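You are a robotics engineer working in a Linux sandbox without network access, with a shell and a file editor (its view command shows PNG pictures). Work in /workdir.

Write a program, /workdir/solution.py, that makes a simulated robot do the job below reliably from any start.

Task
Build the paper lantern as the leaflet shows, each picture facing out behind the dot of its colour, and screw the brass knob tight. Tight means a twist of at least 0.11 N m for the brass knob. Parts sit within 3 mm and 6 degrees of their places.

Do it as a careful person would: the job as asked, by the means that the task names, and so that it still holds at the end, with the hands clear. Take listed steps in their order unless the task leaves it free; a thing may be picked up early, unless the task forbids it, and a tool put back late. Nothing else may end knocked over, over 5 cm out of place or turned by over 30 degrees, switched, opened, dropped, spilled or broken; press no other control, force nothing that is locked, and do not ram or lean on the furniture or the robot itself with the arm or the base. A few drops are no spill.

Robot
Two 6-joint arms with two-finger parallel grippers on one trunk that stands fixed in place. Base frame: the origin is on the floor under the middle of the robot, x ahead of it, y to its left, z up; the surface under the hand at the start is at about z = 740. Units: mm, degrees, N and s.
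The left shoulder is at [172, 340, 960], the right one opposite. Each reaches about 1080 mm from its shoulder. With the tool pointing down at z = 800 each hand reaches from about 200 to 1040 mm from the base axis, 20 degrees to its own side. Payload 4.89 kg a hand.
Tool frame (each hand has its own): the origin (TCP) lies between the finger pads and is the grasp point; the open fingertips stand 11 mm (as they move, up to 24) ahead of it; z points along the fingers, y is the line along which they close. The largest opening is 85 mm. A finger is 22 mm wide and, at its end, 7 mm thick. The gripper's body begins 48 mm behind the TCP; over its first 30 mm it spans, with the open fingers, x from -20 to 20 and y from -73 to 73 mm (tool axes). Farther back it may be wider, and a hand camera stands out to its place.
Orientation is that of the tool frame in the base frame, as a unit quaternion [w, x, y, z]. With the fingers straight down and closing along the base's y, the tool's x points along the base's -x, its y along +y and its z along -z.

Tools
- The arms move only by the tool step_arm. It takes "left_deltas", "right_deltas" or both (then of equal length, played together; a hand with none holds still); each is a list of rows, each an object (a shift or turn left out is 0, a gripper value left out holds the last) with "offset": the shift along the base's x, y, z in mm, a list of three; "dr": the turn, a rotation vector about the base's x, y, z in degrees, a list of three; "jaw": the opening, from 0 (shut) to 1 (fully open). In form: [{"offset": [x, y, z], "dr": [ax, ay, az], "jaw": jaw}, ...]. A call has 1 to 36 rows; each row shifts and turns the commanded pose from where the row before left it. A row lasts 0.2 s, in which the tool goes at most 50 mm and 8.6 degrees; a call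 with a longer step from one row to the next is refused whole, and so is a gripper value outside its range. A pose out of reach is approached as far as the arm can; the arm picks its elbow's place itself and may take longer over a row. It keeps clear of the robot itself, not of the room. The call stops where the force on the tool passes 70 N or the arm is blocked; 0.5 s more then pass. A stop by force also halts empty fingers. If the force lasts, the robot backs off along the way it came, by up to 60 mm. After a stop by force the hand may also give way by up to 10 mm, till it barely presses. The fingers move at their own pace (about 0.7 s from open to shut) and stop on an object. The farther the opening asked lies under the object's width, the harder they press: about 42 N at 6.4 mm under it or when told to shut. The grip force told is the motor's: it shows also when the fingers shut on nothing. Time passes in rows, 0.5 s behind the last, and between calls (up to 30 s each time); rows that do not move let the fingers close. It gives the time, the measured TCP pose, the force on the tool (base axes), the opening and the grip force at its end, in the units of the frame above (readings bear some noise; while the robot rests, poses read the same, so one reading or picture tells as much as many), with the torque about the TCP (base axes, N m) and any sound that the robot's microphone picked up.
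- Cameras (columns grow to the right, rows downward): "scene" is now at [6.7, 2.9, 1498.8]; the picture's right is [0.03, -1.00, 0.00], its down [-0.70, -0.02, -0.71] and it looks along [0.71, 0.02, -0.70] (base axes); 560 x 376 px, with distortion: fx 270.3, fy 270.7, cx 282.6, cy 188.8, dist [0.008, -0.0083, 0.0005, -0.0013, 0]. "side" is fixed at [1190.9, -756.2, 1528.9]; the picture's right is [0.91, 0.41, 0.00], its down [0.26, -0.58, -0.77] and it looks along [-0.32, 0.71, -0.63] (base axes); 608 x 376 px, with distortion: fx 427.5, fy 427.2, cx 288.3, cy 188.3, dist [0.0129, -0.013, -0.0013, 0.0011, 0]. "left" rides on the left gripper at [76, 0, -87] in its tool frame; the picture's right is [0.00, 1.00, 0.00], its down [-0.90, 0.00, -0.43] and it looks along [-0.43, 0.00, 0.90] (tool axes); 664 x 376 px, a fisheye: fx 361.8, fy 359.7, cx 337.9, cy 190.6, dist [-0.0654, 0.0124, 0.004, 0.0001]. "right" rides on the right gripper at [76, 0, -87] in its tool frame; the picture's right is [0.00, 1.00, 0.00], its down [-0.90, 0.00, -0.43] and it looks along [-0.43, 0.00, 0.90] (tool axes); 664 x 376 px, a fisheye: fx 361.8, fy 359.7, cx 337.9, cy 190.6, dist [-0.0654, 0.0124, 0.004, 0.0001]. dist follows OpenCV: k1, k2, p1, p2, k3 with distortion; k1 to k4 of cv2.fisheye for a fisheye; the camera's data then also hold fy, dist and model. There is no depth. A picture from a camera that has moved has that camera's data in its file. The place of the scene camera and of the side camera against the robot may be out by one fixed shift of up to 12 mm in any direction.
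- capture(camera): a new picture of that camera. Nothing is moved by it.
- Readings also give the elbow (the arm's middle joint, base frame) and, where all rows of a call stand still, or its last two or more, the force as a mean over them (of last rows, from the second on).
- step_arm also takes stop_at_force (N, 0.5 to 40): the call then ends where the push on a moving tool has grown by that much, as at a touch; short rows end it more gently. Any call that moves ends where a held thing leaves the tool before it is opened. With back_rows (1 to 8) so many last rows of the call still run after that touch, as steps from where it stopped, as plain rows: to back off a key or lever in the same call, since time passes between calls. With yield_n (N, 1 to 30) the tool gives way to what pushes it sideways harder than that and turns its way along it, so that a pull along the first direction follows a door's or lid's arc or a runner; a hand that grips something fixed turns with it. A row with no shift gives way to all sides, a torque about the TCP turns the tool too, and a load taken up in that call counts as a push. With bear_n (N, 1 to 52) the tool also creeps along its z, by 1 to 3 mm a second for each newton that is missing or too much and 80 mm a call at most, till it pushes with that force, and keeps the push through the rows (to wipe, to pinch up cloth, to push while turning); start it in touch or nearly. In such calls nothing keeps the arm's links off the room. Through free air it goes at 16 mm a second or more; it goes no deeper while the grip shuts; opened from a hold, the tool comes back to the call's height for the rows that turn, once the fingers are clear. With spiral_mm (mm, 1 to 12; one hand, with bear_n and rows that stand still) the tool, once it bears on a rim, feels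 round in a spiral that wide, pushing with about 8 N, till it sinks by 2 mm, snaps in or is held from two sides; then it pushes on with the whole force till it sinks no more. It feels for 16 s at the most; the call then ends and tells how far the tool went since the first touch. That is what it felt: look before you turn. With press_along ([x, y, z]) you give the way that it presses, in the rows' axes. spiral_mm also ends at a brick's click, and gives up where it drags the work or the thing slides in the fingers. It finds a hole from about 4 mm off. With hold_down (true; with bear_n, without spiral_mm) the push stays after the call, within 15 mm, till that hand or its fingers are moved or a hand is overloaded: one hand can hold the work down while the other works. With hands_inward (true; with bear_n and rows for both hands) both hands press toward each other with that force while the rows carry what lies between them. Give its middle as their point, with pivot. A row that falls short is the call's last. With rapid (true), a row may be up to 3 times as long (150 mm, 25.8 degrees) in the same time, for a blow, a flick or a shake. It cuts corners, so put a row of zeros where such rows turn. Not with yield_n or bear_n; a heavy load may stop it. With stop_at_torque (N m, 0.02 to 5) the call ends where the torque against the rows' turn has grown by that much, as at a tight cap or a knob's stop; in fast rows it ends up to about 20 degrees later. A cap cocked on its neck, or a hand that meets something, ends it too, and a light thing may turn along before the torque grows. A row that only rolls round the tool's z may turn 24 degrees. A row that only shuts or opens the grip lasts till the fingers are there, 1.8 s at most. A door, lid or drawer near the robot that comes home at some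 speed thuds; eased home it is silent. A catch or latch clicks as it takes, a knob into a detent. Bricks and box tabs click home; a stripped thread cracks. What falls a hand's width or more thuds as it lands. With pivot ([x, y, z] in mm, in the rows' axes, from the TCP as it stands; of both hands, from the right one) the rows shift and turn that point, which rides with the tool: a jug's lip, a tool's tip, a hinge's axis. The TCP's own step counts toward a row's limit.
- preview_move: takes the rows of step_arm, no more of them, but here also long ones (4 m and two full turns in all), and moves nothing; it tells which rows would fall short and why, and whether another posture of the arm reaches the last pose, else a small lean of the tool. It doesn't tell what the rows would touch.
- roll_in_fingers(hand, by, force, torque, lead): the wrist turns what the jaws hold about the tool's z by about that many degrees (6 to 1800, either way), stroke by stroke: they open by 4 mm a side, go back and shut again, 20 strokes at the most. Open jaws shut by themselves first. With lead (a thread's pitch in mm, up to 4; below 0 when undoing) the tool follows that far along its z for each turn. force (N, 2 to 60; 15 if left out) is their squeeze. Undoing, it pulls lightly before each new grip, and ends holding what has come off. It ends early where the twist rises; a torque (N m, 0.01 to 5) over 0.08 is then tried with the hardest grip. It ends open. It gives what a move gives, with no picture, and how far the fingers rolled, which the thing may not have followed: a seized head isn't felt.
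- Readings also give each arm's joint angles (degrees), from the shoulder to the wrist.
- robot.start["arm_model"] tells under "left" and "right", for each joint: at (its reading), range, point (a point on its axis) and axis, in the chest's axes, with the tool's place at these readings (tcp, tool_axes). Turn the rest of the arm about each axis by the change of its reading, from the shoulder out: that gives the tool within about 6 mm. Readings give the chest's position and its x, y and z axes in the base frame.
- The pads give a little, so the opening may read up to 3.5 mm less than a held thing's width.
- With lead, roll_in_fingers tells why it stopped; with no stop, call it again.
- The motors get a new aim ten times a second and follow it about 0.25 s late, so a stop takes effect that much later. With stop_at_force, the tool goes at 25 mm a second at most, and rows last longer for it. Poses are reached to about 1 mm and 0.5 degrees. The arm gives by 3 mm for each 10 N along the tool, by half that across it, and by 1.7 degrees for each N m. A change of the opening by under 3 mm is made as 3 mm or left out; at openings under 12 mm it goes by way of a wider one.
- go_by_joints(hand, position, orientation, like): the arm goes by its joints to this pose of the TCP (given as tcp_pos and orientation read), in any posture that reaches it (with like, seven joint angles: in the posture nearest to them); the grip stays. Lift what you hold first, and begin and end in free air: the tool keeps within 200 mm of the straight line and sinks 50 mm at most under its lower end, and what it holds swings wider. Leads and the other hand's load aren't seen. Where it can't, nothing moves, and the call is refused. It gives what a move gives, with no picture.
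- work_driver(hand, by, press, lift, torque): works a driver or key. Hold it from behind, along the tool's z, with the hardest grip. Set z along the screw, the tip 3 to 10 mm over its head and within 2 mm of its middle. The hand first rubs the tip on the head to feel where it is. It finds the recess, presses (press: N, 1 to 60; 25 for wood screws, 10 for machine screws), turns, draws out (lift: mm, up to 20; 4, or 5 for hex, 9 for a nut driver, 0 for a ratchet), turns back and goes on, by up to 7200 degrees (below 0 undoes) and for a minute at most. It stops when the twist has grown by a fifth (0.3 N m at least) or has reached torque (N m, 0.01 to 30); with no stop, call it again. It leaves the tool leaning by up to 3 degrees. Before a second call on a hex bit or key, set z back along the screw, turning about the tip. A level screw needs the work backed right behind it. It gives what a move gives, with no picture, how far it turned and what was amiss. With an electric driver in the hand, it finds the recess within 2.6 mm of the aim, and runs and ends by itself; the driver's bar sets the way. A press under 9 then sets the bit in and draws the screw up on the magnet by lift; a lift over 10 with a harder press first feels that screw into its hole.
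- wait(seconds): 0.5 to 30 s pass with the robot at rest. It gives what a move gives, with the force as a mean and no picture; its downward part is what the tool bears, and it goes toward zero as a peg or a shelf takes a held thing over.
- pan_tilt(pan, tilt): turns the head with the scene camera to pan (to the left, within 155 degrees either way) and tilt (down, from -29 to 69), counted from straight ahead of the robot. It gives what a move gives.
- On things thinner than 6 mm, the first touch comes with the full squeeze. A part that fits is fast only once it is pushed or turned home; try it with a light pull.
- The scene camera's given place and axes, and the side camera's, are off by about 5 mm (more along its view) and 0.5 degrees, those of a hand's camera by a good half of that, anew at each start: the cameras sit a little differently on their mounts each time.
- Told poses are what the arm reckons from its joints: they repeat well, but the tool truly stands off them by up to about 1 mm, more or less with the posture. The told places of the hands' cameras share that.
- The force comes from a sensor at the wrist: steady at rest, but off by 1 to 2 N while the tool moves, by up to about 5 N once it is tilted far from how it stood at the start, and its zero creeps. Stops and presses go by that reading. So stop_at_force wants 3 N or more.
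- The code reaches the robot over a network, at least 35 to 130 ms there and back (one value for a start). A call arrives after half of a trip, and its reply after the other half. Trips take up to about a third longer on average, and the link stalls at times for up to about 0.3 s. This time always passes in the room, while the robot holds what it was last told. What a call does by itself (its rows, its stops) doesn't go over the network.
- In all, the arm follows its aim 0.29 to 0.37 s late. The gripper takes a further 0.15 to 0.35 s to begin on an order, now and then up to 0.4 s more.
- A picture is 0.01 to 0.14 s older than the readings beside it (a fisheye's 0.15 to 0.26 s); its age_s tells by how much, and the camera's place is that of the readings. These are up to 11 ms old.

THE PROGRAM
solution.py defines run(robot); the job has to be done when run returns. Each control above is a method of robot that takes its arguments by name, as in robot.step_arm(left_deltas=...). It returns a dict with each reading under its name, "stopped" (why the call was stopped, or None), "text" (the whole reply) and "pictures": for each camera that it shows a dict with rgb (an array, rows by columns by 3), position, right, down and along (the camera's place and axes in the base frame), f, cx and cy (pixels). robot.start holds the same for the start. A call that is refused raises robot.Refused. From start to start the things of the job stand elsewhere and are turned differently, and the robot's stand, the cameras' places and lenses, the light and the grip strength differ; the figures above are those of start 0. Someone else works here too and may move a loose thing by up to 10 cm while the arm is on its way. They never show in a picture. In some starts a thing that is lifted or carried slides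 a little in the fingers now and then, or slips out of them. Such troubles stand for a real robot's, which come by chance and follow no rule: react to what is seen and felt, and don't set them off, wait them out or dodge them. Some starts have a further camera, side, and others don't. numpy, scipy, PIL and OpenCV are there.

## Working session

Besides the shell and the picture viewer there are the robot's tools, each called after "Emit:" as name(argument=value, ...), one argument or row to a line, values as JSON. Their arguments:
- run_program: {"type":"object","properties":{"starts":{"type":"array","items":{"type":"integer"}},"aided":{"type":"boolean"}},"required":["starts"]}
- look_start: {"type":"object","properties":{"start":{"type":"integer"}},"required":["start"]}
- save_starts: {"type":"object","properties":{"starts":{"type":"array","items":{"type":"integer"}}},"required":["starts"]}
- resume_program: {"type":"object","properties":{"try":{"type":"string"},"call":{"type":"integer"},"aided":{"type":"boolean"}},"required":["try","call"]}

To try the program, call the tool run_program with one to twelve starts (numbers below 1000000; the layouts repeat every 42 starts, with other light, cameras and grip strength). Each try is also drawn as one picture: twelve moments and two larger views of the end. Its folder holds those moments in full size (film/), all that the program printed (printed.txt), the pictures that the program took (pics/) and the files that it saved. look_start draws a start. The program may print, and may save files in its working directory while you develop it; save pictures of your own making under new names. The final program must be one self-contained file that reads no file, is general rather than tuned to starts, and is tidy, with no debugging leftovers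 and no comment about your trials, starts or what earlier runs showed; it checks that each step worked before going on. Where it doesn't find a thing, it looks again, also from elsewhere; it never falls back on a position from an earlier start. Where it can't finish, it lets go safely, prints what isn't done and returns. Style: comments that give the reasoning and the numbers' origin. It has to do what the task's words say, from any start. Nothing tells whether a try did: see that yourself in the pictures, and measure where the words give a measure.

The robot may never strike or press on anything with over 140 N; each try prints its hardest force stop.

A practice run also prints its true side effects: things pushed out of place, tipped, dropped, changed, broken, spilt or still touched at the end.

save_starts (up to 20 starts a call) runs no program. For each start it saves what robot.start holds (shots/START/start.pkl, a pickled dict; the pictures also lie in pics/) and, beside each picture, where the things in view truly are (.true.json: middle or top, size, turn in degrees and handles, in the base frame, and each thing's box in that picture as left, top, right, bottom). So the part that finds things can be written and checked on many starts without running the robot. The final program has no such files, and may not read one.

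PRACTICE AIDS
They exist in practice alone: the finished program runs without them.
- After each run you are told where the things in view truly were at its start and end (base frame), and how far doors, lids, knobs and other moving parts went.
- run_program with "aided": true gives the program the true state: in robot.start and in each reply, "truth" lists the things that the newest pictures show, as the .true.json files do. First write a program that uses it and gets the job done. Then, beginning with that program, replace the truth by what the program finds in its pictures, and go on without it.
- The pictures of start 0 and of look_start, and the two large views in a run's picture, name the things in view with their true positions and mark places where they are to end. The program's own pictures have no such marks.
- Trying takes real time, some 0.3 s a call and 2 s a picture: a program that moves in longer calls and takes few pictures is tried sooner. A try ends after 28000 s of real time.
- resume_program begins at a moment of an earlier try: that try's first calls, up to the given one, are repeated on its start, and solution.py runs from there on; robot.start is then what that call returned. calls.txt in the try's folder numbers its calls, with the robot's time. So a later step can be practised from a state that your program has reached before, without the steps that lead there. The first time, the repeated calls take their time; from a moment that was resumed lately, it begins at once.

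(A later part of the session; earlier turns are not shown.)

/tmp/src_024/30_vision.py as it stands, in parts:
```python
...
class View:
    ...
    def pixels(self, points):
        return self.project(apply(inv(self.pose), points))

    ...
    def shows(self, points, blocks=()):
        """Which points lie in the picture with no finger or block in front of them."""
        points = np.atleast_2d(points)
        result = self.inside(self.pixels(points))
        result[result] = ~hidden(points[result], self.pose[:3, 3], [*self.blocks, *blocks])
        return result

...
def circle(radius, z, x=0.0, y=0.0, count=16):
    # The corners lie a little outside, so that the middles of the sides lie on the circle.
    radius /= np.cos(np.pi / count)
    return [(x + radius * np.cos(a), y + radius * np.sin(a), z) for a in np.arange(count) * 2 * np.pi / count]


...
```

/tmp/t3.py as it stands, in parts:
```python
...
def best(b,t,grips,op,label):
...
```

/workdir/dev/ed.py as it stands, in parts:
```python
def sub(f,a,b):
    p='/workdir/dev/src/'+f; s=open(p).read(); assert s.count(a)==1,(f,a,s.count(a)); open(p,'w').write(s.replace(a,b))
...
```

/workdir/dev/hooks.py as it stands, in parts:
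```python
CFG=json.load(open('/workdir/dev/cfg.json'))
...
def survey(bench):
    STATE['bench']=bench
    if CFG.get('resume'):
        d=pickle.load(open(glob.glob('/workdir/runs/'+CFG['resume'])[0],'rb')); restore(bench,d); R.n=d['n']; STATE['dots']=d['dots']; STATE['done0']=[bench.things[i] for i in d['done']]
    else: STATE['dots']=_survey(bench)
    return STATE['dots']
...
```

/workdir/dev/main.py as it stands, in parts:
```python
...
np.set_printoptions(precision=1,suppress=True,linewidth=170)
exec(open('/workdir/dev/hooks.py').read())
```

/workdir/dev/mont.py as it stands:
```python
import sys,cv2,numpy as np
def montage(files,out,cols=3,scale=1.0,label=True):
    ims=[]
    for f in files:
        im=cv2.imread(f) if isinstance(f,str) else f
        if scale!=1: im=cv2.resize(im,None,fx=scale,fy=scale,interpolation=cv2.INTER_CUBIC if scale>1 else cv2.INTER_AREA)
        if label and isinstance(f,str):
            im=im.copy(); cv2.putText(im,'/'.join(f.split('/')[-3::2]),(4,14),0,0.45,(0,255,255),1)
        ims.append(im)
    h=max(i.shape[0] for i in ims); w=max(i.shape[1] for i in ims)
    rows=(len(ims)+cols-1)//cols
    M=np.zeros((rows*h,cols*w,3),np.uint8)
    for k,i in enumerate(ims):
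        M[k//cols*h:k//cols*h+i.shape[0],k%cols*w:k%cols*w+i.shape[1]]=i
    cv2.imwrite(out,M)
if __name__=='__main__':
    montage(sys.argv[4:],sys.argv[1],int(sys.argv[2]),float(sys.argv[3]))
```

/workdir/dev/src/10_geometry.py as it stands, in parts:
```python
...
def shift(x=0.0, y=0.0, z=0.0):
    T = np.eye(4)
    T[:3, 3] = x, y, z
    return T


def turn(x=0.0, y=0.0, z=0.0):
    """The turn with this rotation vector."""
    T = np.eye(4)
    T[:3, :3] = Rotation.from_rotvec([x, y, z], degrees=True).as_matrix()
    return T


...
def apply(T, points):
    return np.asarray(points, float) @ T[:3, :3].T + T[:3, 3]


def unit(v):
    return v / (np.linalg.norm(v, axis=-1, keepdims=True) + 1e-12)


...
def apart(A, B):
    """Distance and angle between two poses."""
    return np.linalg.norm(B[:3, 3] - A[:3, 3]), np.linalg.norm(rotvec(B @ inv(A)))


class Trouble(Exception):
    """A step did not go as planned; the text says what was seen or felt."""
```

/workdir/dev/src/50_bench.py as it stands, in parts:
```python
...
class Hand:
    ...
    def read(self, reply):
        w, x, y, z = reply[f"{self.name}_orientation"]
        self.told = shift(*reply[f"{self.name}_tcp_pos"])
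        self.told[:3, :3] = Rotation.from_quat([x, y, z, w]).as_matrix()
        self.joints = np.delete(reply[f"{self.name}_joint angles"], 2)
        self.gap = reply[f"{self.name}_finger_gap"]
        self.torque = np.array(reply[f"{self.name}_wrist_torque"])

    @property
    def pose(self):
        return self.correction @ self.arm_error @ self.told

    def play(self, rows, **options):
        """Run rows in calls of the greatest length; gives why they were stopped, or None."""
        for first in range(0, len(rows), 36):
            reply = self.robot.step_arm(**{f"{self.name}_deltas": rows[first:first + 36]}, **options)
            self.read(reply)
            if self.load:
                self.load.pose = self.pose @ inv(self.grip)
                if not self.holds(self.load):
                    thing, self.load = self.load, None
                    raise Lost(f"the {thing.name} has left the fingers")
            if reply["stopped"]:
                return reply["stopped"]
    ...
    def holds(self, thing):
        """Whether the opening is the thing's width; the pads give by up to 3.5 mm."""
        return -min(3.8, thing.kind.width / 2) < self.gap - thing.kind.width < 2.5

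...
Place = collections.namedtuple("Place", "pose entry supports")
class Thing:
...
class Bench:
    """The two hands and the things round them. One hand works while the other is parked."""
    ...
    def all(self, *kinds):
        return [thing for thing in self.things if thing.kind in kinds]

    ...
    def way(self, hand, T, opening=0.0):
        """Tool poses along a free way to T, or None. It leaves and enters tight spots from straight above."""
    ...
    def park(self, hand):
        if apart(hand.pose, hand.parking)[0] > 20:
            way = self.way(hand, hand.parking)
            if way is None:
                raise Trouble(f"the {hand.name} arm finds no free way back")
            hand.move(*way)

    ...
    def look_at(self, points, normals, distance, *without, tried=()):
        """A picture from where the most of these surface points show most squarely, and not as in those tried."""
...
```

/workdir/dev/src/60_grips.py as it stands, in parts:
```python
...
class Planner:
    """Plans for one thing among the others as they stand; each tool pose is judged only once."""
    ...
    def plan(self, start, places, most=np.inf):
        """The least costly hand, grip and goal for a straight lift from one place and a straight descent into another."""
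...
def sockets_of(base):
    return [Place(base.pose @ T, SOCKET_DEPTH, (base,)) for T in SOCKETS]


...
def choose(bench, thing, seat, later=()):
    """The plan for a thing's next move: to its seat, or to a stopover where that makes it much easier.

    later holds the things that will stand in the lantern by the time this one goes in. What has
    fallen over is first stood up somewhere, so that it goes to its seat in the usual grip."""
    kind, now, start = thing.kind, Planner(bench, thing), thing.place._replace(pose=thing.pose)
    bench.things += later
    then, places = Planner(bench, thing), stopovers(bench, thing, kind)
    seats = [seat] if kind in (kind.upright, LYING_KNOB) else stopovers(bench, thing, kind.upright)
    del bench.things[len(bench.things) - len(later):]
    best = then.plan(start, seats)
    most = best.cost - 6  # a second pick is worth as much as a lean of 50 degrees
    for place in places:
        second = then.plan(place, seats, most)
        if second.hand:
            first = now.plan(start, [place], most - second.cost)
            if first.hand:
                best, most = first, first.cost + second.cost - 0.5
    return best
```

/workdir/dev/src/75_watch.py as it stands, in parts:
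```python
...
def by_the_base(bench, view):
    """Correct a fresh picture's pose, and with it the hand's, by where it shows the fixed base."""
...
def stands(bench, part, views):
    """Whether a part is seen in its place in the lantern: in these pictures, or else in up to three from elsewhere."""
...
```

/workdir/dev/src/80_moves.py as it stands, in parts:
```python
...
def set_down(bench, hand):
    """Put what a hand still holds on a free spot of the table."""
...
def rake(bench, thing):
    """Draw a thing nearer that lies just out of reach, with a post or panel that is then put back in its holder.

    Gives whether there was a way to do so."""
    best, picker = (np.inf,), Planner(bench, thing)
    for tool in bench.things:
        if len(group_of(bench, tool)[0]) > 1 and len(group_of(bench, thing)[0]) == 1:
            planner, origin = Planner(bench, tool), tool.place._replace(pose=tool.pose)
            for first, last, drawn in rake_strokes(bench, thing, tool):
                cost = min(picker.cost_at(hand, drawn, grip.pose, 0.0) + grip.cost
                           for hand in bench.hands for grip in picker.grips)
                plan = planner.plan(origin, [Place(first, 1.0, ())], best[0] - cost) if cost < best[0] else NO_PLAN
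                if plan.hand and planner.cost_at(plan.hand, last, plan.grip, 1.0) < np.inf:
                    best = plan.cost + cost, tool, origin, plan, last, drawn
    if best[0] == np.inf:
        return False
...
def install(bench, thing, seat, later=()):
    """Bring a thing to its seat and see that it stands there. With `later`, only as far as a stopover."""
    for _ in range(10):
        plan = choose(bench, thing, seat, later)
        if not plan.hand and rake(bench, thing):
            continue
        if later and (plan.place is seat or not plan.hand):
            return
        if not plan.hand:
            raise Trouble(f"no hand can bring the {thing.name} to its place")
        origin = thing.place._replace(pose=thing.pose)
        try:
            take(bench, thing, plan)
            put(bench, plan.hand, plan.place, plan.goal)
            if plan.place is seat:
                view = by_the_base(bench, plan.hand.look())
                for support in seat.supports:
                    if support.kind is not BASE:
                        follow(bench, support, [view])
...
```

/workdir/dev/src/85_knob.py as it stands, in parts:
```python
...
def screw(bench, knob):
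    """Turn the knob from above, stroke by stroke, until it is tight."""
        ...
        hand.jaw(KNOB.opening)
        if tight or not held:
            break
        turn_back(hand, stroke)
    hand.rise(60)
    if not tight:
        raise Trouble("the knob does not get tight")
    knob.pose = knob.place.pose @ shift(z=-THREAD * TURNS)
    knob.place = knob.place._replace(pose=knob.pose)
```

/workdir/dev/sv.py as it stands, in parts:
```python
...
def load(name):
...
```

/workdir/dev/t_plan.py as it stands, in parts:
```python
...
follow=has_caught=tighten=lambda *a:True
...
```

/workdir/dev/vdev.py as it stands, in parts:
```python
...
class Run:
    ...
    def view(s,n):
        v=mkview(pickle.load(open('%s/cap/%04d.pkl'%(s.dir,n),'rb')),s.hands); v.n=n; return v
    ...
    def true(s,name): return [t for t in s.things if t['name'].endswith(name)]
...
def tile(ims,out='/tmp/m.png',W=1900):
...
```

```bash
cd /workdir/dev; cat hooks.py; cat devtools.py; cat p_drop.py; cat drops.sh; cat py; cat ed.py; ls ../runs | tail -20; df -h /workdir | tail -1
```

```text
CFG=json.load(open('/workdir/dev/cfg.json'))
R=None; STATE={}
def log(*a):
    R.log.write(' '.join(str(x) for x in a)+'\n'); R.log.flush()
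def six(D): return '(%.1f %.1f %.1f|%.1f %.1f %.1f)'%(*D[:3,3],*rotvec(D))
KN={k:v for k,v in list(globals().items()) if isinstance(v,Kind)}; NK={v:k for k,v in KN.items()}
def truth_of(thing):
    c=[t for t in R.seen if t['name'].endswith(thing.name.split()[-1] if 'holder' not in thing.name else thing.name)]
    if not c: return 'T-'
    t=min(c,key=lambda t:np.linalg.norm(np.array(t['centre'][:2])-thing.pose[:2,3]))
    h={'post':65,'panel':53.8,'frame':5.2,'lid':17.5,'knob':16.5,'candle':25,'chimney':33}.get(thing.kind.name,0)
    return 'T[%s d%s yaw %s/%.0f tilt %s/%.1f]'%(t['name'].split()[0],apply(thing.pose,(0,0,h))-t['centre'],t['yaw'],yaw_of(thing.pose),t['tilt'],tilt_of(thing.pose))
def dump(bench):
    ix=lambda t:bench.things.index(t)
    return dict(things=[(NK[t.kind],t.pose,t.name,t.place.pose,t.place.entry,[ix(s) for s in t.place.supports]) for t in bench.things],walls=bench.walls,area=bench.area,
        cam=[h.camera_error for h in bench.hands],corr=[h.correction for h in bench.hands],arm=[h.arm_error for h in bench.hands],load=[(ix(h.load),h.grip) if h.load else None for h in bench.hands],
        dots=STATE.get('dots'),done=[ix(t) for t in STATE.get('done',[])],n=R.n)
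def restore(bench,d):
    bench.things=[Thing(KN[k],p) for k,p,*_ in d['things']]; bench.walls=d['walls']; bench.area=d.get('area',(250,1200,-600,600))
    for t,(k,p,n,pp,e,s) in zip(bench.things,d['things']): t.name=n; t.place=Place(pp,e,tuple(bench.things[i] for i in s))
    for h,c,k,l,a in zip(bench.hands,d['cam'],d['corr'],d['load'],d['arm']):
        h.arm_error=a; h.camera_error=c; h.correction=k
        if l: h.load,h.grip=bench.things[l[0]],l[1]
def wrap(name,before=None,after=None):
    f=globals()[name]
    def g(*a,**k):
        t0=time.process_time(); pre=before(*a,**k) if before else None
        try: r=f(*a,**k)
        except Trouble as e: log('   !!',name,type(e).__name__,e); raise
        if after: after(r,pre,time.process_time()-t0,*a,**k)
        return r
    globals()[name]=g
SUP=[]
wrap('refine',after=lambda r,p,dt,*a,**k:SUP.append(r[1]))
def sup():
    s='sup '+' '.join('%.2f'%x for x in SUP[-3:]); SUP.clear(); return s
wrap('find',after=lambda r,p,dt,kind,*a,**k:log('   find',kind.name,r[0][:3,3],'%.0f score %.2f %.1fs'%(yaw_of(r[0]),r[1],dt)))
wrap('calibrate',after=lambda r,p,dt,h,base,v:log('   cal',h.name,six(h.camera_error),six(r)))
wrap('read_grooves',after=lambda r,p,dt,b,t,v:log('   grooves',t.pose[:3,3],'%.0f'%yaw_of(t.pose),len(v)))
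wrap('read_picture',after=lambda r,p,dt,b,t,v:log('   picture',t.pose[:3,3],'%.0f'%yaw_of(t.pose),np.round(r*100),len(v)))
wrap('choose',after=lambda p,_,dt,b,t,seat,later=():log('== choose',t.name,t.pose[:3,3],'later' if later else '',p.hand and '%s lean %.0f cost %.1f %s'%(p.hand.name,np.degrees(np.arcsin(-p.grip[2,0])),p.cost,'SEAT' if p.place is seat else p.goal[:3,3]),'%.1fs'%dt))
wrap('confirm',lambda b,t,v,r:(SUP.clear(),t.pose)[1],lambda r,p,dt,b,t,v,_:log('   confirm',t.name,six(inv(p)@t.pose),sup(),truth_of(t)))
wrap('follow',lambda b,t,v:(SUP.clear(),t.pose)[1],lambda r,p,dt,b,t,v:log('   follow',t.name,r,'moved',six(inv(p)@t.pose),'off',six(inv(t.place.pose)@t.pose),sup(),truth_of(t)))
wrap('measure_grip',lambda b,h,v:(SUP.clear(),h.grip)[1],lambda r,p,dt,b,h,v:log('   grip',h.load.name,six(p@inv(h.grip)),sup(),truth_of(h.load)))
def _lal(v,p,dt,b,_):
    h=v.hand
    log('   lantern',six(inv(b.all(BASE)[0].pose)@h.correction@b.all(BASE)[0].pose),sup()); pickle.dump(dump(b),open('cap/%04d.state'%R.n,'wb'))
wrap('by_the_base',lambda *a:SUP.clear(),_lal)
_feel=Hand.feel
def feel(s,T,step,force):
    r=_feel(s,T,step,force)
    if s.load: log('      tip err',six(inv(T@inv(s.grip))@s.load.pose))
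    return r
Hand.feel=feel
_look=Hand.look
def look(s):
    v=_look(s)
    if STATE.get('dots'): pickle.dump(dump(STATE['bench']),open('cap/%04d.state'%R.n,'wb'))
    return v
Hand.look=look
def checkpoint(bench,*a,**k):
    h=bench.hands[0]; h.play([{}]); pickle.dump(dump(bench),open('state_%04d.pkl'%R.n,'wb')); log('CHECKPOINT',R.n)
if CFG.get('checkpoints'): wrap('install',checkpoint); wrap('screw',checkpoint)
_survey=survey
def survey(bench):
    STATE['bench']=bench
    if CFG.get('resume'):
        d=pickle.load(open(glob.glob('/workdir/runs/'+CFG['resume'])[0],'rb')); restore(bench,d); R.n=d['n']; STATE['dots']=d['dots']; STATE['done0']=[bench.things[i] for i in d['done']]
    else: STATE['dots']=_survey(bench)
    return STATE['dots']
_build=build
def build(bench,dots,done):
    STATE['done']=done; done+=STATE.get('done0',[]); return _build(bench,dots,done)
_run=run
def run(robot):
    global R
    R=Logged(robot,False); t0=time.time()
    if CFG.get('patch'): exec(open(CFG['patch']).read(),globals())
    try: _run(R)
    except Exception: print(traceback.format_exc()[-1500:])
    print('calls',R.n,'clock %.0f real %.0f cpu %.0f'%(R.last['clock'],time.time()-t0,time.process_time()))
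wrap('has_caught',lambda *a:SUP.clear(),lambda r,p,dt,*a:log('   caught',r,sup()))

wrap('rake',lambda b,t:log('== RAKE',t.name,t.pose[:3,3]),lambda r,p,dt,b,t:log('   raked',t.pose[:3,3],truth_of(t)))
wrap('search',lambda b,t:log('== SEARCH',t.name,t.pose[:3,3]),lambda r,p,dt,b,t:log('   found',NK[t.kind],t.pose[:3,3],truth_of(t)))
wrap('tell_ends',after=lambda r,p,dt,b,t,v:log('   ends tilt %.0f'%tilt_of(t.pose),truth_of(t)))
wrap('find_post',after=lambda r,p,dt,v,o,a:log('   find_post',len(v),'views score %.2f %.1fs'%(r[1],dt),truth_of(Thing(FALLEN_POST,r[0]))))
"""Development-only wrapper: logs calls and keeps pictures with the readings beside them."""
import pickle, time, numpy as np, json, os
class Logged:
    def __init__(s,robot,verbose=True):
        s._r=robot; s.start=robot.start; s.Refused=robot.Refused; s.n=0; s.last=robot.start; s.truth={}; s.verbose=verbose; s.t0=time.time()
        os.makedirs('cap',exist_ok=True); s._truth(robot.start)
        s.log=open('log.txt','w')
    def _truth(s,r):
        s.seen=r.get('truth') or []
    def __getattr__(s,name):
        f=getattr(s._r,name)
        def call(**kw):
            r=f(**kw); s.n+=1; s._truth(r)
            if name=='capture':
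                pickle.dump(dict(pic=r['pictures'][kw['camera']],camera=kw['camera'],reading={k:v for k,v in s.last.items() if k not in('pictures','text','arm_model')},truth=r.get('truth')),open('cap/%04d.pkl'%s.n,'wb'))
                line='#%d capture %s'%(s.n,kw['camera'])
            else:
                s.last=r
                h='left' if ('left_deltas' in kw or kw.get('hand')=='left') else 'right'
                opts={k:(v if not k.endswith('deltas') else '%d rows'%len(v)) for k,v in kw.items()}
                extra=[f'{k}:{v}' for k,v in r.items() if not k.startswith(('left','right','chest','head','text','clock','pictures','truth','stopped','stops so far'))]
                line='#%d t=%.0f %s %s -> %s F%s T%s gap %s/%s %s %s'%(s.n,r['clock'],name if name!='step_arm' else '',' '.join(f'{k}={v}' for k,v in opts.items()),r[h+'_tcp_pos'],r[h+'_ft_force'],r[h+'_wrist_torque'],r[h+'_finger_gap'],r[h+'_grip_force'],(r['stopped'] or '').replace('the force on the tool changed by as much as was asked','TOUCH').split('; the commanded')[0],' '.join(extra))
            if s.verbose: print(line)
            else: s.log.write(line+'\n'); s.log.flush()
            return r
        return call
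# practice only: let things fall on purpose to try the recovery
import random
rng=random.Random(os.getcwd())
TODROP=dict(CFG['drop']); DROPPED=[]
_travel=Bench.travel
def travel(b,hand,T,opening=None):
    t=hand.load
    if t and TODROP.get(t.name.split()[-1]) and t not in DROPPED and t is STATE.get('now'):
        TODROP[t.name.split()[-1]]-=1; DROPPED.append(t)
        b.park(b.hands[hand is b.hands[0]]); hand.correction=np.eye(4); rows=hand.rows(b.way(hand,T)); k=rng.randrange(max(len(rows)-4,1))
        rows=rows[:k+4][:35]; rows[min(k,31)]['jaw']=min((t.kind.width+9)/85,1); log('DROP',t.name,'row',k); hand.play(rows+[{'jaw':t.kind.shut/85}])
    return _travel(b,hand,T,opening)
Bench.travel=travel
_install=install
def install(b,t,seat,later=()):
    if t.name.split()[-1] in CFG['skip']: return
    STATE['now']=t
    try: _install(b,t,seat,later)
    except Trouble as e:
        print('GAVE UP',t.name,e); log('GAVE UP',t.name,e)
        if t.name in('post','frame','lid') or any(h.load for h in b.hands): raise
        b.unknown=[]
screw=inspect=lambda *a:None
#!/bin/bash
for d in /workdir/runs/$1*; do echo "--- $d"; grep -h -E 'DROP|GAVE|found|== choose|ends|find_post|!! (take|put|tell|search)|leant|RAKE' $d/log.txt | awk '/DROP/{p=1} p' | sed -e 's/T\[[a-z]* d/d/' -e 's/  */ /g' | cut -c1-${2:-120}; done
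#!/bin/bash
cd /workdir/dev; OMP_NUM_THREADS=1 PYTHONPATH=/workdir/dev:$PYTHONPATH exec python "$@"
def sub(f,a,b):
    p='/workdir/dev/src/'+f; s=open(p).read(); assert s.count(a)==1,(f,a,s.count(a)); open(p,'w').write(s.replace(a,b))
def rep(f,start,end,new):
    p='/workdir/dev/src/'+f; s=open(p).read(); a=s.index(start); b=s.index(end,a) if end else len(s); open(p,'w').write(s[:a]+new+s[b:])
028_start1066
028_start1067
028_start1068
028_start1069
028_start1070
028_start1071
029_start1072
029_start1073
029_start1074
029_start1075
029_start1076
029_start1078
030_start1104
030_start1122
030_start1124
030_start1125
030_start1126
030_start1127
030_start1129
030_start1132
/dev/vda        252G  7.6G   74G  10% /
```

```bash
cd /workdir; ls shots | wc -l; ls shots | tr '\n' ' '; ls shots/0; ls shots/0/pics 2>/dev/null; python -c "
import json,glob
f=glob.glob('shots/0/**/*scene*.true.json',recursive=True)+glob.glob('shots/0/*scene*.true.json')
print(f); d=json.load(open(f[0])); print(str(d)[:1500])"; cat dev/vdev.py; cat dev/v.py; cat dev/zm.py; ls runs/030_start1104 | head -30
```

```text
44
0 1 10 11 12 13 14 15 16 17 18 19 2 20 21 22 23 24 25 26 27 28 29 3 30 31 32 33 34 35 36 37 38 39 4 40 41 42 43 5 6 7 8 9 pics
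start.pkl
000_left.json
000_left.png
000_left.true.json
000_right.json
000_right.png
000_right.true.json
000_scene.json
000_scene.png
000_scene.true.json
000_side.json
000_side.png
000_side.true.json
['shots/0/pics/000_scene.true.json']
{'time_s': 0.0, 'things': [{'name': 'battery candle', 'centre': [693.0, 188.0, 765.0], 'size': [38.0, 38.0, 50.0], 'yaw': -18.0, 'tilt': 0, 'foot_top_z': [740.0, 790.0]}, {'name': 'frosted glass chimney', 'centre': [765.0, 368.0, 773.0], 'size': [55.0, 55.0, 66.0], 'yaw': -50.0, 'tilt': 0, 'foot_top_z': [740.0, 806.0], 'box': [185, 172, 203, 194]}, {'name': 'grooved post', 'centre': [923.0, 459.0, 812.0], 'size': [18.0, 18.0, 130.0], 'yaw': 81.0, 'tilt': 0, 'foot_top_z': [747.0, 877.0], 'box': [173, 137, 186, 161]}, {'name': 'grooved post', 'centre': [874.0, 467.0, 812.0], 'size': [18.0, 18.0, 130.0], 'yaw': -9.0, 'tilt': 0, 'foot_top_z': [747.0, 877.0], 'box': [168, 143, 181, 168]}, {'name': 'grooved post', 'centre': [825.0, 475.0, 812.0], 'size': [18.0, 18.0, 130.0], 'yaw': -99.0, 'tilt': 0, 'foot_top_z': [747.0, 877.0], 'box': [161, 151, 176, 177]}, {'name': 'grooved post', 'centre': [775.0, 483.0, 812.0], 'size': [18.0, 18.0, 130.0], 'yaw': -9.0, 'tilt': 0, 'foot_top_z': [747.0, 877.0], 'box': [154, 159, 169, 186]}, {'name': 'yellow ginkgo panel', 'centre': [799.0, -343.0, 800.0], 'size': [85.0, 4.0, 108.0], 'yaw': 89.0, 'tilt': 0, 'foot_top_z': [746.0, 854.0], 'box': [365, 164, 394, 182]}, {'name': 'red maple panel', 'centre': [711.0, -398.0, 800.0], 'size': [85.0, 4.0, 108.0], 'yaw': 99.0, 'tilt': 0, 'foot_top_z': [746.0, 854.0], 'box': [386, 179, 416, 199]}, {'name': 'green bamboo panel', 'centre': [797.0, -451.0, 800.0], 'size': [85.0, 4.0, 108.0], 'yaw': 89.0, 'tilt'
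import sys,glob,pickle,time,os
sys.path.insert(0,'/workdir/dev')
for _f in sorted(glob.glob('/workdir/dev/src/[1-8]*.py')): exec(compile(open(_f).read(),_f,'exec'))
from mont import montage
np.set_printoptions(precision=2,suppress=True,linewidth=170)
class FakeHand:
    def __init__(s,name): s.name=name; s.camera_error=np.eye(4); s.correction=np.eye(4); s.arm_error=np.eye(4)
def mkview(d,hands):
    h=hands[d['camera']]; r=d['reading']; q=r[h.name+'_orientation']
    h.told=h.pose=shift(*r[h.name+'_tcp_pos']); h.pose[:3,:3]=Rotation.from_quat([*q[1:],q[0]]).as_matrix(); h.gap=r[h.name+'_finger_gap']
    v=View(d['pic'],h); v.truth=d['truth']; return v
class Run:
    def __init__(s,pat):
        s.dir=glob.glob('/workdir/runs/*'+pat)[0]; s.name=os.path.basename(s.dir); s.hands={n:FakeHand(n) for n in('left','right')}
        if os.path.exists(s.dir+'/info.pkl'):
            s.info=pickle.load(open(s.dir+'/info.pkl','rb')); s.things=s.info['things']
        if os.path.exists(s.dir+'/cal.pkl'):
            for n,e in pickle.load(open(s.dir+'/cal.pkl','rb')).items(): s.hands[n].camera_error=e
    def view(s,n):
        v=mkview(pickle.load(open('%s/cap/%04d.pkl'%(s.dir,n),'rb')),s.hands); v.n=n; return v
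    def views(s,*tags,hand=None):
        out=[]
        for n,t in s.info['tags'].items():
            if any(t.startswith(k) or (k.startswith('*') and k[1:] in t and not t.startswith('side')) for k in tags):
                v=s.view(n); v.tag=t
                if hand in (None,v.hand.name): out.append(v)
        return out
    def true(s,name): return [t for t in s.things if t['name'].endswith(name)]
def true_pose(t):
    if 'knob' in t['name'] and t['tilt']>45: return standing(*t['centre'][:2],751.2,t['yaw']+36)@turn(y=103)@shift(z=-16.5)
    return standing(*t['centre'][:2],t['foot_top_z'][0],t['yaw'])
def draw(view,items,zoom=3,pad=25,blocks=()):
    pts=[]
    for shape,T in items:
        _,px,nr,ln=shape.outline(view,inv(view.pose)@T,blocks); pts.append((px,nr,ln))
    allp=np.concatenate([p[0] for p in pts]+[np.zeros((0,2))])
    if not len(allp): allp=np.array([[0,0],view.size])
    lo=np.maximum(allp.min(0)-pad,0).astype(int); hi=np.minimum(allp.max(0)+pad,view.size).astype(int)
    im=cv2.resize(view.rgb[lo[1]:hi[1],lo[0]:hi[0],::-1].astype(np.uint8),None,fx=zoom,fy=zoom,interpolation=cv2.INTER_CUBIC)
    for px,nr,ln in pts:
        for p in px:
            q=(p-lo+0.5)*zoom-0.5; cv2.circle(im,(int(q[0]*16),int(q[1]*16)),14,(255,255,0),-1,cv2.LINE_AA,4)
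    return im
def tile(ims,out='/tmp/m.png',W=1900):
    rows=[[]]
    for im in ims:
        if rows[-1] and sum(i.shape[1] for i in rows[-1])+im.shape[1]>W: rows.append([])
        rows[-1].append(im[:,:W])
    H=sum(max(i.shape[0] for i in r) for r in rows); o=np.zeros((H,max(sum(i.shape[1] for i in r) for r in rows),3),np.uint8); y=0
    for r in rows:
        x=0
        for i in r: o[y:y+i.shape[0],x:x+i.shape[1]]=i; x+=i.shape[1]
        y+=max(i.shape[0] for i in r)
    cv2.imwrite(out,o)
RUNS=[os.path.basename(p) for p in sorted(glob.glob('/workdir/runs/019_*')+glob.glob('/workdir/runs/020_*'))]
KINDS={k.name:k for k in (BASE,LEAFLET,POST,PANEL,FRAME,LID,LYING_KNOB,CANDLE,CHIMNEY,POST_HOLDER,PANEL_HOLDER)}
SHAPES={n:k.shape for n,k in KINDS.items()}
def blocks_of(kind,T): return [(T@B,h) for B,h in kind.shape.blocks]
KN={k:v for k,v in list(globals().items()) if isinstance(v,Kind)}
class FB(Bench):
    def __init__(s): s.things=[]; s.unknown=[]; s.walls=[]
def moment(r,n):
    """bench, hand, view as the program had them at capture n"""
    d=pickle.load(open('%s/cap/%04d.state'%(r.dir,n),'rb')); b=FB(); b.things=[Thing(KN[k],p) for k,p,*_ in d['things']]; b.walls=d['walls']
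    for t,(k,p,nm,pp,e,s) in zip(b.things,d['things']): t.name=nm; t.place=Place(pp,e,tuple(b.things[i] for i in s))
    b.hands=list(r.hands.values())
    for h,c,k,l,a in zip(b.hands,d['cam'],d['corr'],d['load'],d.get('arm',[np.eye(4)]*2)):
        h.arm_error=a; h.camera_error=c; h.correction=k; h.load=None
        if l: h.load,h.grip=b.things[l[0]],l[1]
    v=r.view(n); v.hand.pose=v.hand.correction@v.hand.arm_error@v.hand.told
    return b,v.hand,v
def overlay(b,v,zoom=1.4,kinds=None):
    im=cv2.resize(v.rgb[...,::-1].astype(np.uint8),None,fx=zoom,fy=zoom,interpolation=cv2.INTER_CUBIC)
    for t in b.things:
        if kinds and t.kind not in kinds: continue
        for p in t.kind.shape.outline(v,inv(v.pose)@t.pose,b.blocks(t))[1]:
            q=(p+0.5)*zoom-0.5; cv2.circle(im,(int(q[0]*16),int(q[1]*16)),12,(255,0,255),-1,cv2.LINE_AA,4)
    cv2.putText(im,str(v.n),(3,14),0,.5,(0,255,255)); return im
def six(D): return '(%.1f %.1f %.1f|%.1f %.1f %.1f)'%(*D[:3,3],*rotvec(D))
exec(open('/workdir/dev/vdev.py').read())
r=Run(sys.argv[1]); z=float(sys.argv[2])
ims=[]
for n in sys.argv[3:]:
    v=r.view(int(n)); im=cv2.resize(v.rgb[...,::-1].astype(np.uint8),None,fx=z,fy=z,interpolation=cv2.INTER_CUBIC); cv2.putText(im,n,(3,14),0,.5,(0,255,255)); ims.append(im)
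tile(ims)
"""zm.py RUN:N:name ... zoomed view of a thing with its outline"""
exec(open('/workdir/dev/vdev.py').read())
ims=[]
for a in sys.argv[2:]:
    name,n,what=a.split(':'); r=Run(name); b,h,v=moment(r,int(n))
    ts=[t for t in b.things if t.name.endswith(what) and v.inside(v.pixels(t.pose[:3,3]),-50)]
    if h.load: h.load.pose=h.pose@inv(h.grip)
    ims.append(draw(v,[(t.kind.shape,t.pose) for t in ts],float(sys.argv[1]),25,b.blocks(*ts)))
tile(ims)
calls.txt
cap
film
film.png
log.txt
pics
printed.txt
solution.py
state_0063.pkl
state_0106.pkl
state_0107.pkl
state_0108.pkl
state_0126.pkl
state_0144.pkl
state_0162.pkl
state_0180.pkl
state_0198.pkl
state_0216.pkl
state_0236.pkl
state_0255.pkl
state_0274.pkl
state_0293.pkl
state_0312.pkl
state_0330.pkl
state_0356.pkl
```

```bash
cd /workdir/dev; cat > t_leaf.py <<'E'
exec(open('/workdir/dev/vdev.py').read())
ims=[]
for d in sorted(glob.glob('/workdir/runs/02[4-8]_*')+glob.glob('/workdir/runs/030_*')):
    st=sorted(glob.glob(d+'/state_*.pkl'))
    if not st: continue
    s=pickle.load(open(st[0],'rb')); L=[p for k,p,*_ in s['things'] if k=='LEAFLET'][0]@BOARD
    r=Run(os.path.basename(d)); best=(0,None)
    g=np.array([(x,0,z) for x in np.linspace(-200,200,9) for z in np.linspace(-140,140,7)]); P=apply(L,g)
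    for f in sorted(glob.glob(d+'/cap/*.pkl')):
        v=r.view(int(os.path.basename(f)[:4])); e=v.pose[:3,3]; fac=unit(e-L[:3,3])@-L[:3,1]
        sc=v.shows(P).mean()**2*max(fac,0)/np.linalg.norm(e-L[:3,3])
        if sc>best[0]: best=(sc,v)
    if best[1] is None: continue
    v=best[1]; X,Z=np.meshgrid(np.linspace(-210,210,378),np.linspace(150,-150,270)); px=v.pixels(apply(L,np.stack([X,0*X,Z],-1))).astype(np.float32)
    im=cv2.remap(v.rgb[...,::-1].astype(np.uint8).copy(),px[...,0],px[...,1],cv2.INTER_CUBIC); cv2.putText(im,'%d'%(int(d.split('start')[1])%42),(3,14),0,.5,(0,0,255)); ims.append((best[0],im))
ims.sort(key=lambda a:-a[0]); print(len(ims)); tile([i for _,i in ims[:20]])
E
time ./py t_leaf.py
```

```text
45
real	0m12.590s
user	0m7.817s
sys	0m2.982s
```

View /tmp/m.png

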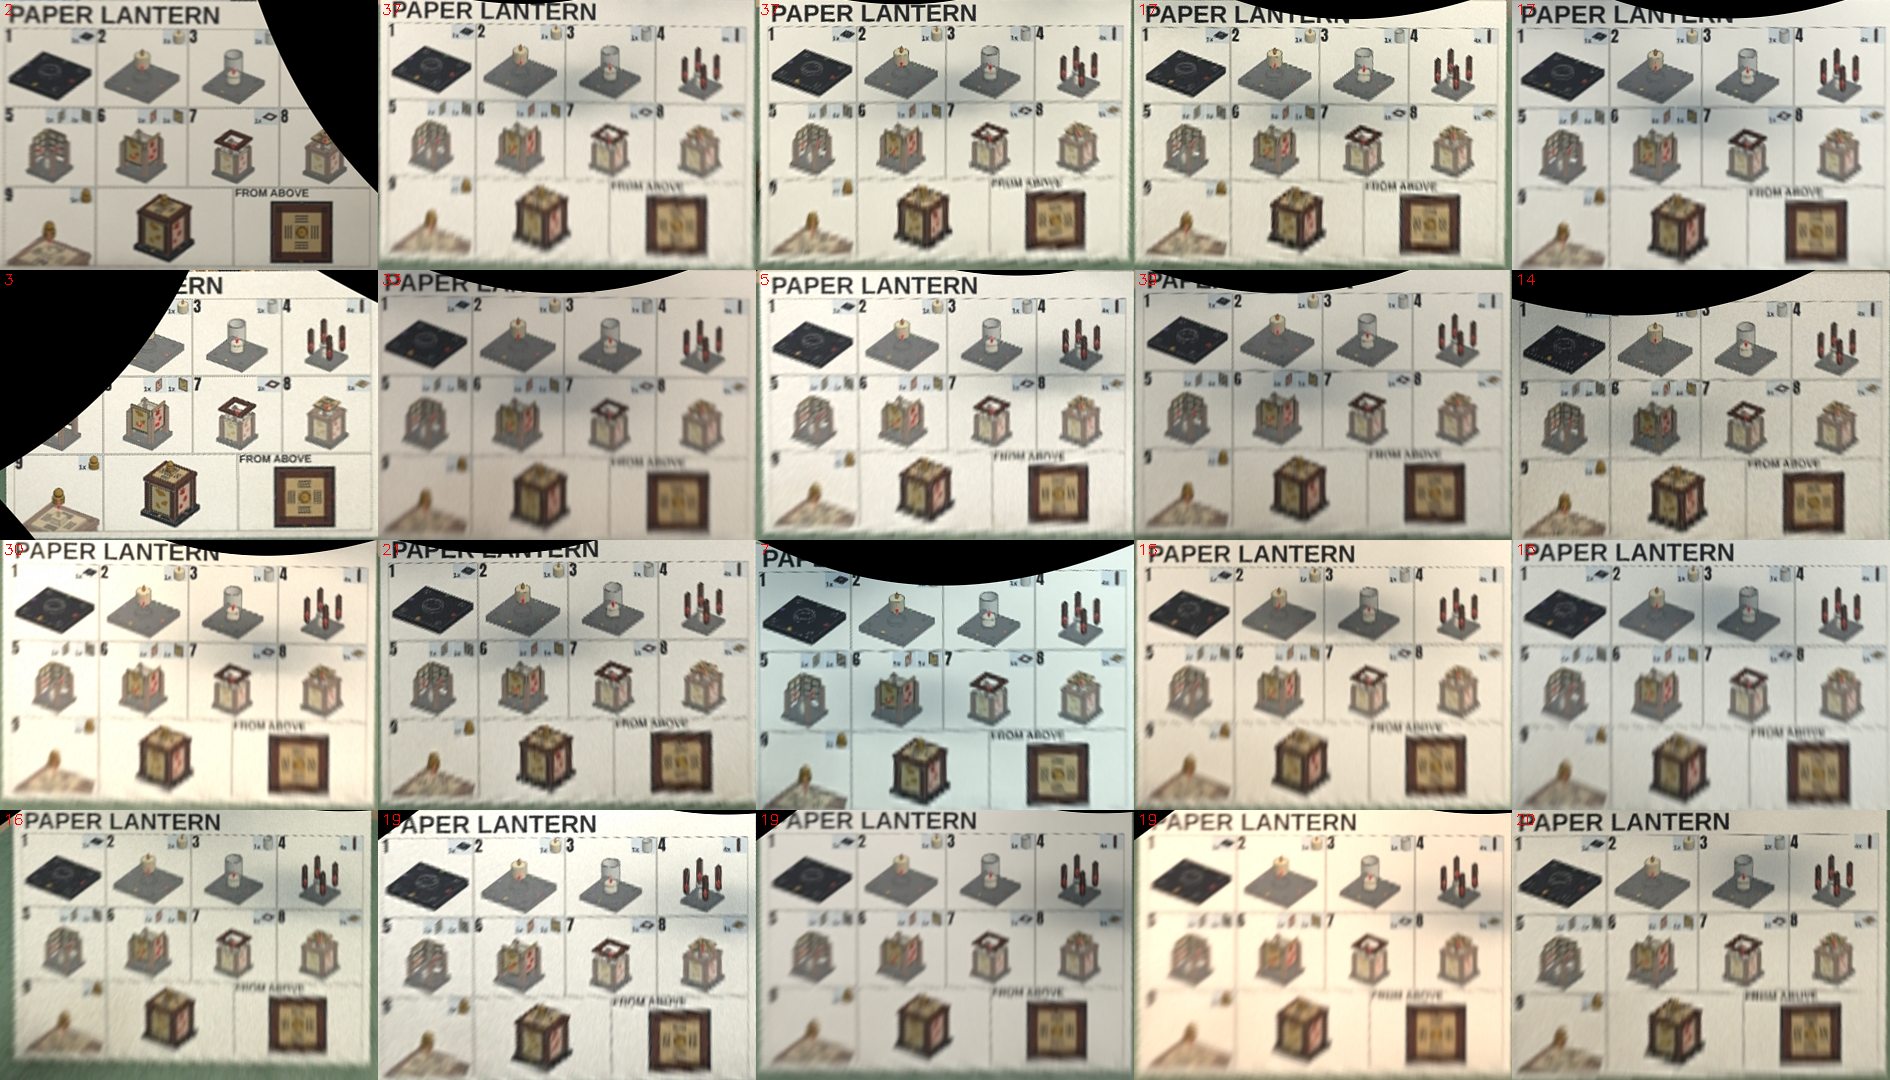

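```bash
cd /workdir/dev; cat > src/00_head.txt <<'E'
"""Builds the paper lantern in the order of its leaflet and screws the brass knob tight.

Things are found by their colours in the pictures of the hand cameras and then measured by
fitting their edges. The fixed base serves to calibrate both cameras and, while a part is put
in, to correct the arm's told pose. Each part is looked at before it is taken, measured again
in the fingers, felt into its place with a light touch and looked at once more when it stands.
A part that has been moved or has slipped out is searched for and taken anew.
"""

E
cat > src/89_job.py <<'E'
# ----------------------------------------------------------------------------
# The job
# ----------------------------------------------------------------------------

PANEL_ORDER = ("green", "purple", "red", "yellow")
STEPS = ("candle", "chimney", *["post"] * 4, *(f"{colour} panel" for colour in PANEL_ORDER), "frame", "lid", "knob",
         "tightening the knob", "the last check")


def build(bench, dots, undone):
    """The leaflet's steps. Heights and the depths of the fits are from the kit's measured sizes."""
    base, candle, chimney, frame, lid, knob = (bench.all(kind)[0] for kind in (
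        BASE, CANDLE, CHIMNEY, FRAME, LID, LYING_KNOB))
    posts, panels = bench.all(POST), {panel.name: panel for panel in bench.all(PANEL)}
    # The far sockets come first, and of two the one that is farther from the holder: no post is then in the way.
    sockets = sorted(sockets_of(base), key=lambda place: -2 * place.pose[0, 3] - apart(place.pose, posts[0].pose)[0] / 2)
    sides = {colour: base.pose @ dots[colour] @ turn(z=90) @ shift(0, -PITCH, BASE_TOP) for colour in PANEL_ORDER}
    top = {frame: Place(base.pose @ shift(z=128), 9.0, tuple(posts)),
           lid: Place(base.pose @ shift(z=131.5), 7.0, (frame,)),
           knob: Place(base.pose @ shift(z=163), 4.0, (lid,))}

    def step(thing, seat):
        install(bench, thing, seat)
        undone.remove(thing.name)

    # A part that the grown lantern would put out of reach is fetched nearer while it can be.
    later = [Thing(POST, place.pose) for place in sockets] + [Thing(PANEL, pose) for pose in sides.values()]
    for thing, seat in top.items():
        install(bench, thing, seat, later)
        later = later + [Thing(thing.kind, seat.pose)]
    for thing in (candle, chimney):
        step(thing, Place(base.pose @ shift(z=BASE_TOP), 8.0, (base,)))
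    loose = list(posts)
    for socket in sockets:
        loose.sort(key=lambda post: Planner(bench, post).plan(post.whereabouts, [socket]).cost)
        step(loose.pop(0), socket)
    for colour, side in sides.items():
        beside = sorted(posts, key=lambda post: apart(post.pose, side)[0])[:2]
        step(panels[f"{colour} panel"], Place(side, 110.5, tuple(beside)))
    for thing, seat in top.items():
        step(thing, seat)
    screw(bench, knob)
    undone.remove("tightening the knob")


def inspect(bench):
    """Look at the finished lantern from three sides; raises Trouble if a part is not seen to sit in its place."""
    axis, views = bench.all(BASE)[0].pose, []
    points = apply(axis, [point for z in (20, 100, 170) for point in circle(60, z)])
    normals = unit(points - apply(axis, (0, 0, 50)))
    for _ in range(3):
        views.append(by_the_base(bench, bench.look_at(points, normals, 280, tried=views)))
    # The panels hide candle and chimney, which were seen in place and which the ring holds.
    for part in bench.all(POST, PANEL, FRAME, LID, KNOB):
        if not (follow(bench, part, views) or stands(bench, part, [])):
            raise Trouble(f"the {part.name} is not seen in its place")
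        distance, angle = apart(part.pose, part.place.pose)
        if distance > 3 or angle > 6:
            raise Trouble(f"the {part.name} is {distance:.1f} mm and {angle:.0f} degrees out of place")


def run(robot):
    bench, undone = Bench(robot), list(STEPS)
    try:
        build(bench, survey(bench), undone)
        inspect(bench)
        print("The lantern is built and its knob is tight.")
    except (Trouble, robot.Refused) as trouble:
        print(f"Stopped: {trouble}. Not done: {', '.join(undone)}.")
    for hand in sorted(bench.hands, key=lambda hand: hand.load is None):
        try:
            if hand.load:
                set_down(bench, hand)
            bench.park(hand)
        except (Trouble, robot.Refused) as trouble:
            print(f"The {hand.name} arm stays where it is: {trouble}.")
E
grep -n "_replace(pose=" src/*.py
./py - <<'E'
from ed import *
sub('50_bench.py','''    @property
    def solids(self):
        return [(self.pose @ T''','''    @property
    def whereabouts(self):
        """Its place, with the pose in which it was last seen."""
        return self.place._replace(pose=self.pose)

    @property
    def solids(self):
        return [(self.pose @ T''')
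sub('60_grips.py','Planner(bench, thing), thing.place._replace(pose=thing.pose)','Planner(bench, thing), thing.whereabouts')
sub('80_moves.py','tool.place._replace(pose=tool.pose)','tool.whereabouts')
sub('80_moves.py','origin = thing.place._replace(pose=thing.pose)','origin = thing.whereabouts')
sub('85_knob.py','knob.place = knob.place._replace(pose=knob.pose)','knob.place = knob.whereabouts')
# dev hooks follow the new build()
p='/workdir/dev/hooks.py'; s=open(p).read()
s=s.replace("done=[ix(t) for t in STATE.get('done',[])],","undone=list(STATE.get('undone',STEPS)),")
s=s.replace("STATE['done0']=[bench.things[i] for i in d['done']]","STATE['undone0']=d['undone']")
a=s.index("_build=build"); b=s.index("_run=run")
s=s[:a]+'''if CFG.get('resume'):
    _s=open('/workdir/dev/src/89_job.py').read()
    _s=_s.replace("        install(bench, thing, seat)\\n","        if thing.name not in undone: return\\n        install(bench, thing, seat)\\n").replace("        install(bench, thing, seat, later)","        if 'candle' in undone: install(bench, thing, seat, later)")
    _s=_s.replace("loose = list(posts)","loose = [p for p in posts if not (base in p.place.supports and any(np.all(np.less(apart(p.pose,k.pose),10)) for k in sockets[:4-undone.count('post')]))]").replace("for socket in sockets:\\n","for socket in sockets[4-undone.count('post'):]:\\n").replace("bench.all(kind)[0] for kind","bench.all(*kind.forms)[0] for kind")
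    exec(_s)
_build=build
def build(bench,dots,undone):
    undone[:]=STATE.get('undone0',undone[:]); STATE['undone']=undone; return _build(bench,dots,undone)
'''+s[b:]
open(p,'w').write(s)
E
cat > mk.sh <<'E'
#!/bin/bash
# builds the self-contained program
cd /workdir/dev; ./py - <<'P'
import glob,re
s=open('src/00_head.txt').read()+'\n\n\n'.join(open(f).read().strip('\n') for f in sorted(glob.glob('src/[1-8]*.py')))+'\n'
open('/workdir/solution.py','w').write(s); compile(s,'solution.py','exec')
L=s.splitlines(); print(len(L),'lines',len(s),'chars; over 120:',sum(len(l)>120 for l in L))
P
E
cat > devmode.sh <<'E'
#!/bin/bash
echo "exec(open('/workdir/dev/main.py').read())" > /workdir/solution.py
E
chmod +x mk.sh devmode.sh; ./mk.sh; cat t_plan.py | head -50; python -m pyflakes ../solution.py 2>&1 | head; awk 'length>120{print FILENAME":"FNR": "length}' src/*.py
```

```text
src/60_grips.py:45:FALLEN_POST.grips += [grip._replace(pose=T @ grip.pose) for T in (np.eye(4), END_OVER_END) for grip in POST.grips]
src/60_grips.py:146:    return [place._replace(pose=place.pose @ T) for place in places for T in QUARTERS[:kind.period // 90:1 + (kind is PANEL)]
src/60_grips.py:155:    kind, now, start = thing.kind, Planner(bench, thing), thing.place._replace(pose=thing.pose)
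src/80_moves.py:112:            thing.rest_in(place._replace(pose=goal))
src/80_moves.py:153:            planner, origin = Planner(bench, tool), tool.place._replace(pose=tool.pose)
src/80_moves.py:216:        origin = thing.place._replace(pose=thing.pose)
src/80_moves.py:228:            recover(bench, plan.hand, thing, trouble, origin, plan.place._replace(pose=plan.goal))
src/80_moves.py:233:                thing.place = seat._replace(pose=goal)
src/85_knob.py:95:    knob.place = knob.place._replace(pose=knob.pose)
2033 lines 102661 chars; over 120: 15
"""Dry run of the whole build on true layouts: no pictures, no physics; checks reach, paths and gaps."""
exec(open('/workdir/dev/vdev.py').read())
from tab import truth
import json
class FR:
    class Refused(Exception): pass
BASES=json.load(open('/workdir/dev/bases.json'))
def world(s):
    fr=FR(); fr.start=pickle.load(open(f'/workdir/shots/{s}/start.pkl','rb')); b=Bench(fr); T=truth(s)
    P=np.array([t['centre'] for t in T if t['name'].endswith('post')]); d=np.linalg.svd(P-P.mean(0))[2][0]
    x,y=BASES[str(s)]; B=standing(x,y,TABLE,90 if P[0,1]>y else -90); b.things.append(Thing(BASE,B))
    H=Thing(POST_HOLDER,standing(*P.mean(0)[:2],TABLE,np.degrees(np.arctan2(d[1],d[0]))-90)); b.things.append(H); holders=[H]
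    for t in T:
        if t['name'].endswith('panel') and t['name'].split()[0] in('red','green'):
            holders.append(Thing(PANEL_HOLDER,true_pose(t)@shift(54,0,-6))); holders[-1].pose[2,3]=TABLE; b.things.append(holders[-1])
    slots=[p for h in holders for p in slots_of(h)]
    for t in T:
        for k,K in KINDS.items():
            if t['name'].endswith(k) and 'holder' not in k and k!='base':
                th=Thing(K,true_pose(t)); b.things.append(th)
                if K in (POST,PANEL): th.place=min(slots,key=lambda p:apart(p.pose,th.pose)[0])._replace(pose=th.pose)
                if K is PANEL: th.name=t['name'].split()[0]+' panel'
    if not b.all(LEAFLET): b.things.append(Thing(LEAFLET,B@shift(0,360,0)))
    b.walls=[(B@shift(k*780,0,0),np.array([100,900,900]),False) for k in (1,-1)]
    for h in b.hands: h.told=h.parking; h.joints=h.arm.joints(h.pose); h.gap=85
    dots={c:turn(z=a-90) for c,a in (('green',180),('purple',270),('red',90),('yellow',0))}
    return b,dots
OUT=[]; ST=dict(rows=0)
def play(s,rows,**o):
    b=ST['b']; ST['rows']+=len(rows)+5
    for r in rows:
        T=s.told.copy(); T=turn(*r.get('dr',(0,0,0)))@T; T[:3,3]=s.told[:3,3]+r.get('offset',np.zeros(3))
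        lim=3 if o.get('rapid') else 1
        assert np.linalg.norm(r.get('offset',0))<=50*lim and np.linalg.norm(r.get('dr',0))<=8.6*lim,r
        q=s.arm.joints(T,4.5)
        if q is None: OUT.append('!!range%s'%np.round(s.arm.joints(T,999) if s.arm.joints(T,999) is not None else s.joints*1000)); q=s.joints
        if np.abs(q-s.joints).max()>30: OUT.append('!!jump')
        s.told,s.joints=T,q
        if 'jaw' in r: s.gap=max(r['jaw']*OPEN,ST['w'])
        if s.load: s.load.pose=s.pose@inv(s.grip)
        if ST.get('trav'):
            B=s.arm.balls(q,s.balls()); G=b.room(s,s.load).gaps(B)[0]; g=G.min()
            if np.linalg.norm(r.get('offset',np.zeros(3))[:2])>3:
                ST['gap']=min(ST['gap'],g)
                if g<5: OUT.append('<%d:%.0f@%s>'%(G.argmin(),g,np.round(B[0,G.argmin()])))
        if o.get('stop_at_torque'):
            ST['turned']+=np.linalg.norm(r['dr'])
            if ST['turned']>2160: s.torque=np.array([0,0,.2]); return 'torque'
def feel(s,T,step,force):
    T=T.copy(); hit=False
python3.13: No module named pyflakes
src/20_arm.py:67: 123
src/30_vision.py:260: 121
src/40_shapes.py:31: 127
src/40_shapes.py:68: 123
src/40_shapes.py:158: 121
src/40_shapes.py:210: 125
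src/60_grips.py:96: 122
src/60_grips.py:146: 125
src/70_survey.py:20: 121
src/70_survey.py:151: 123
src/75_watch.py:99: 127
src/80_moves.py:139: 121
src/85_knob.py:16: 122
src/85_knob.py:19: 125
src/89_job.py:16: 121
```

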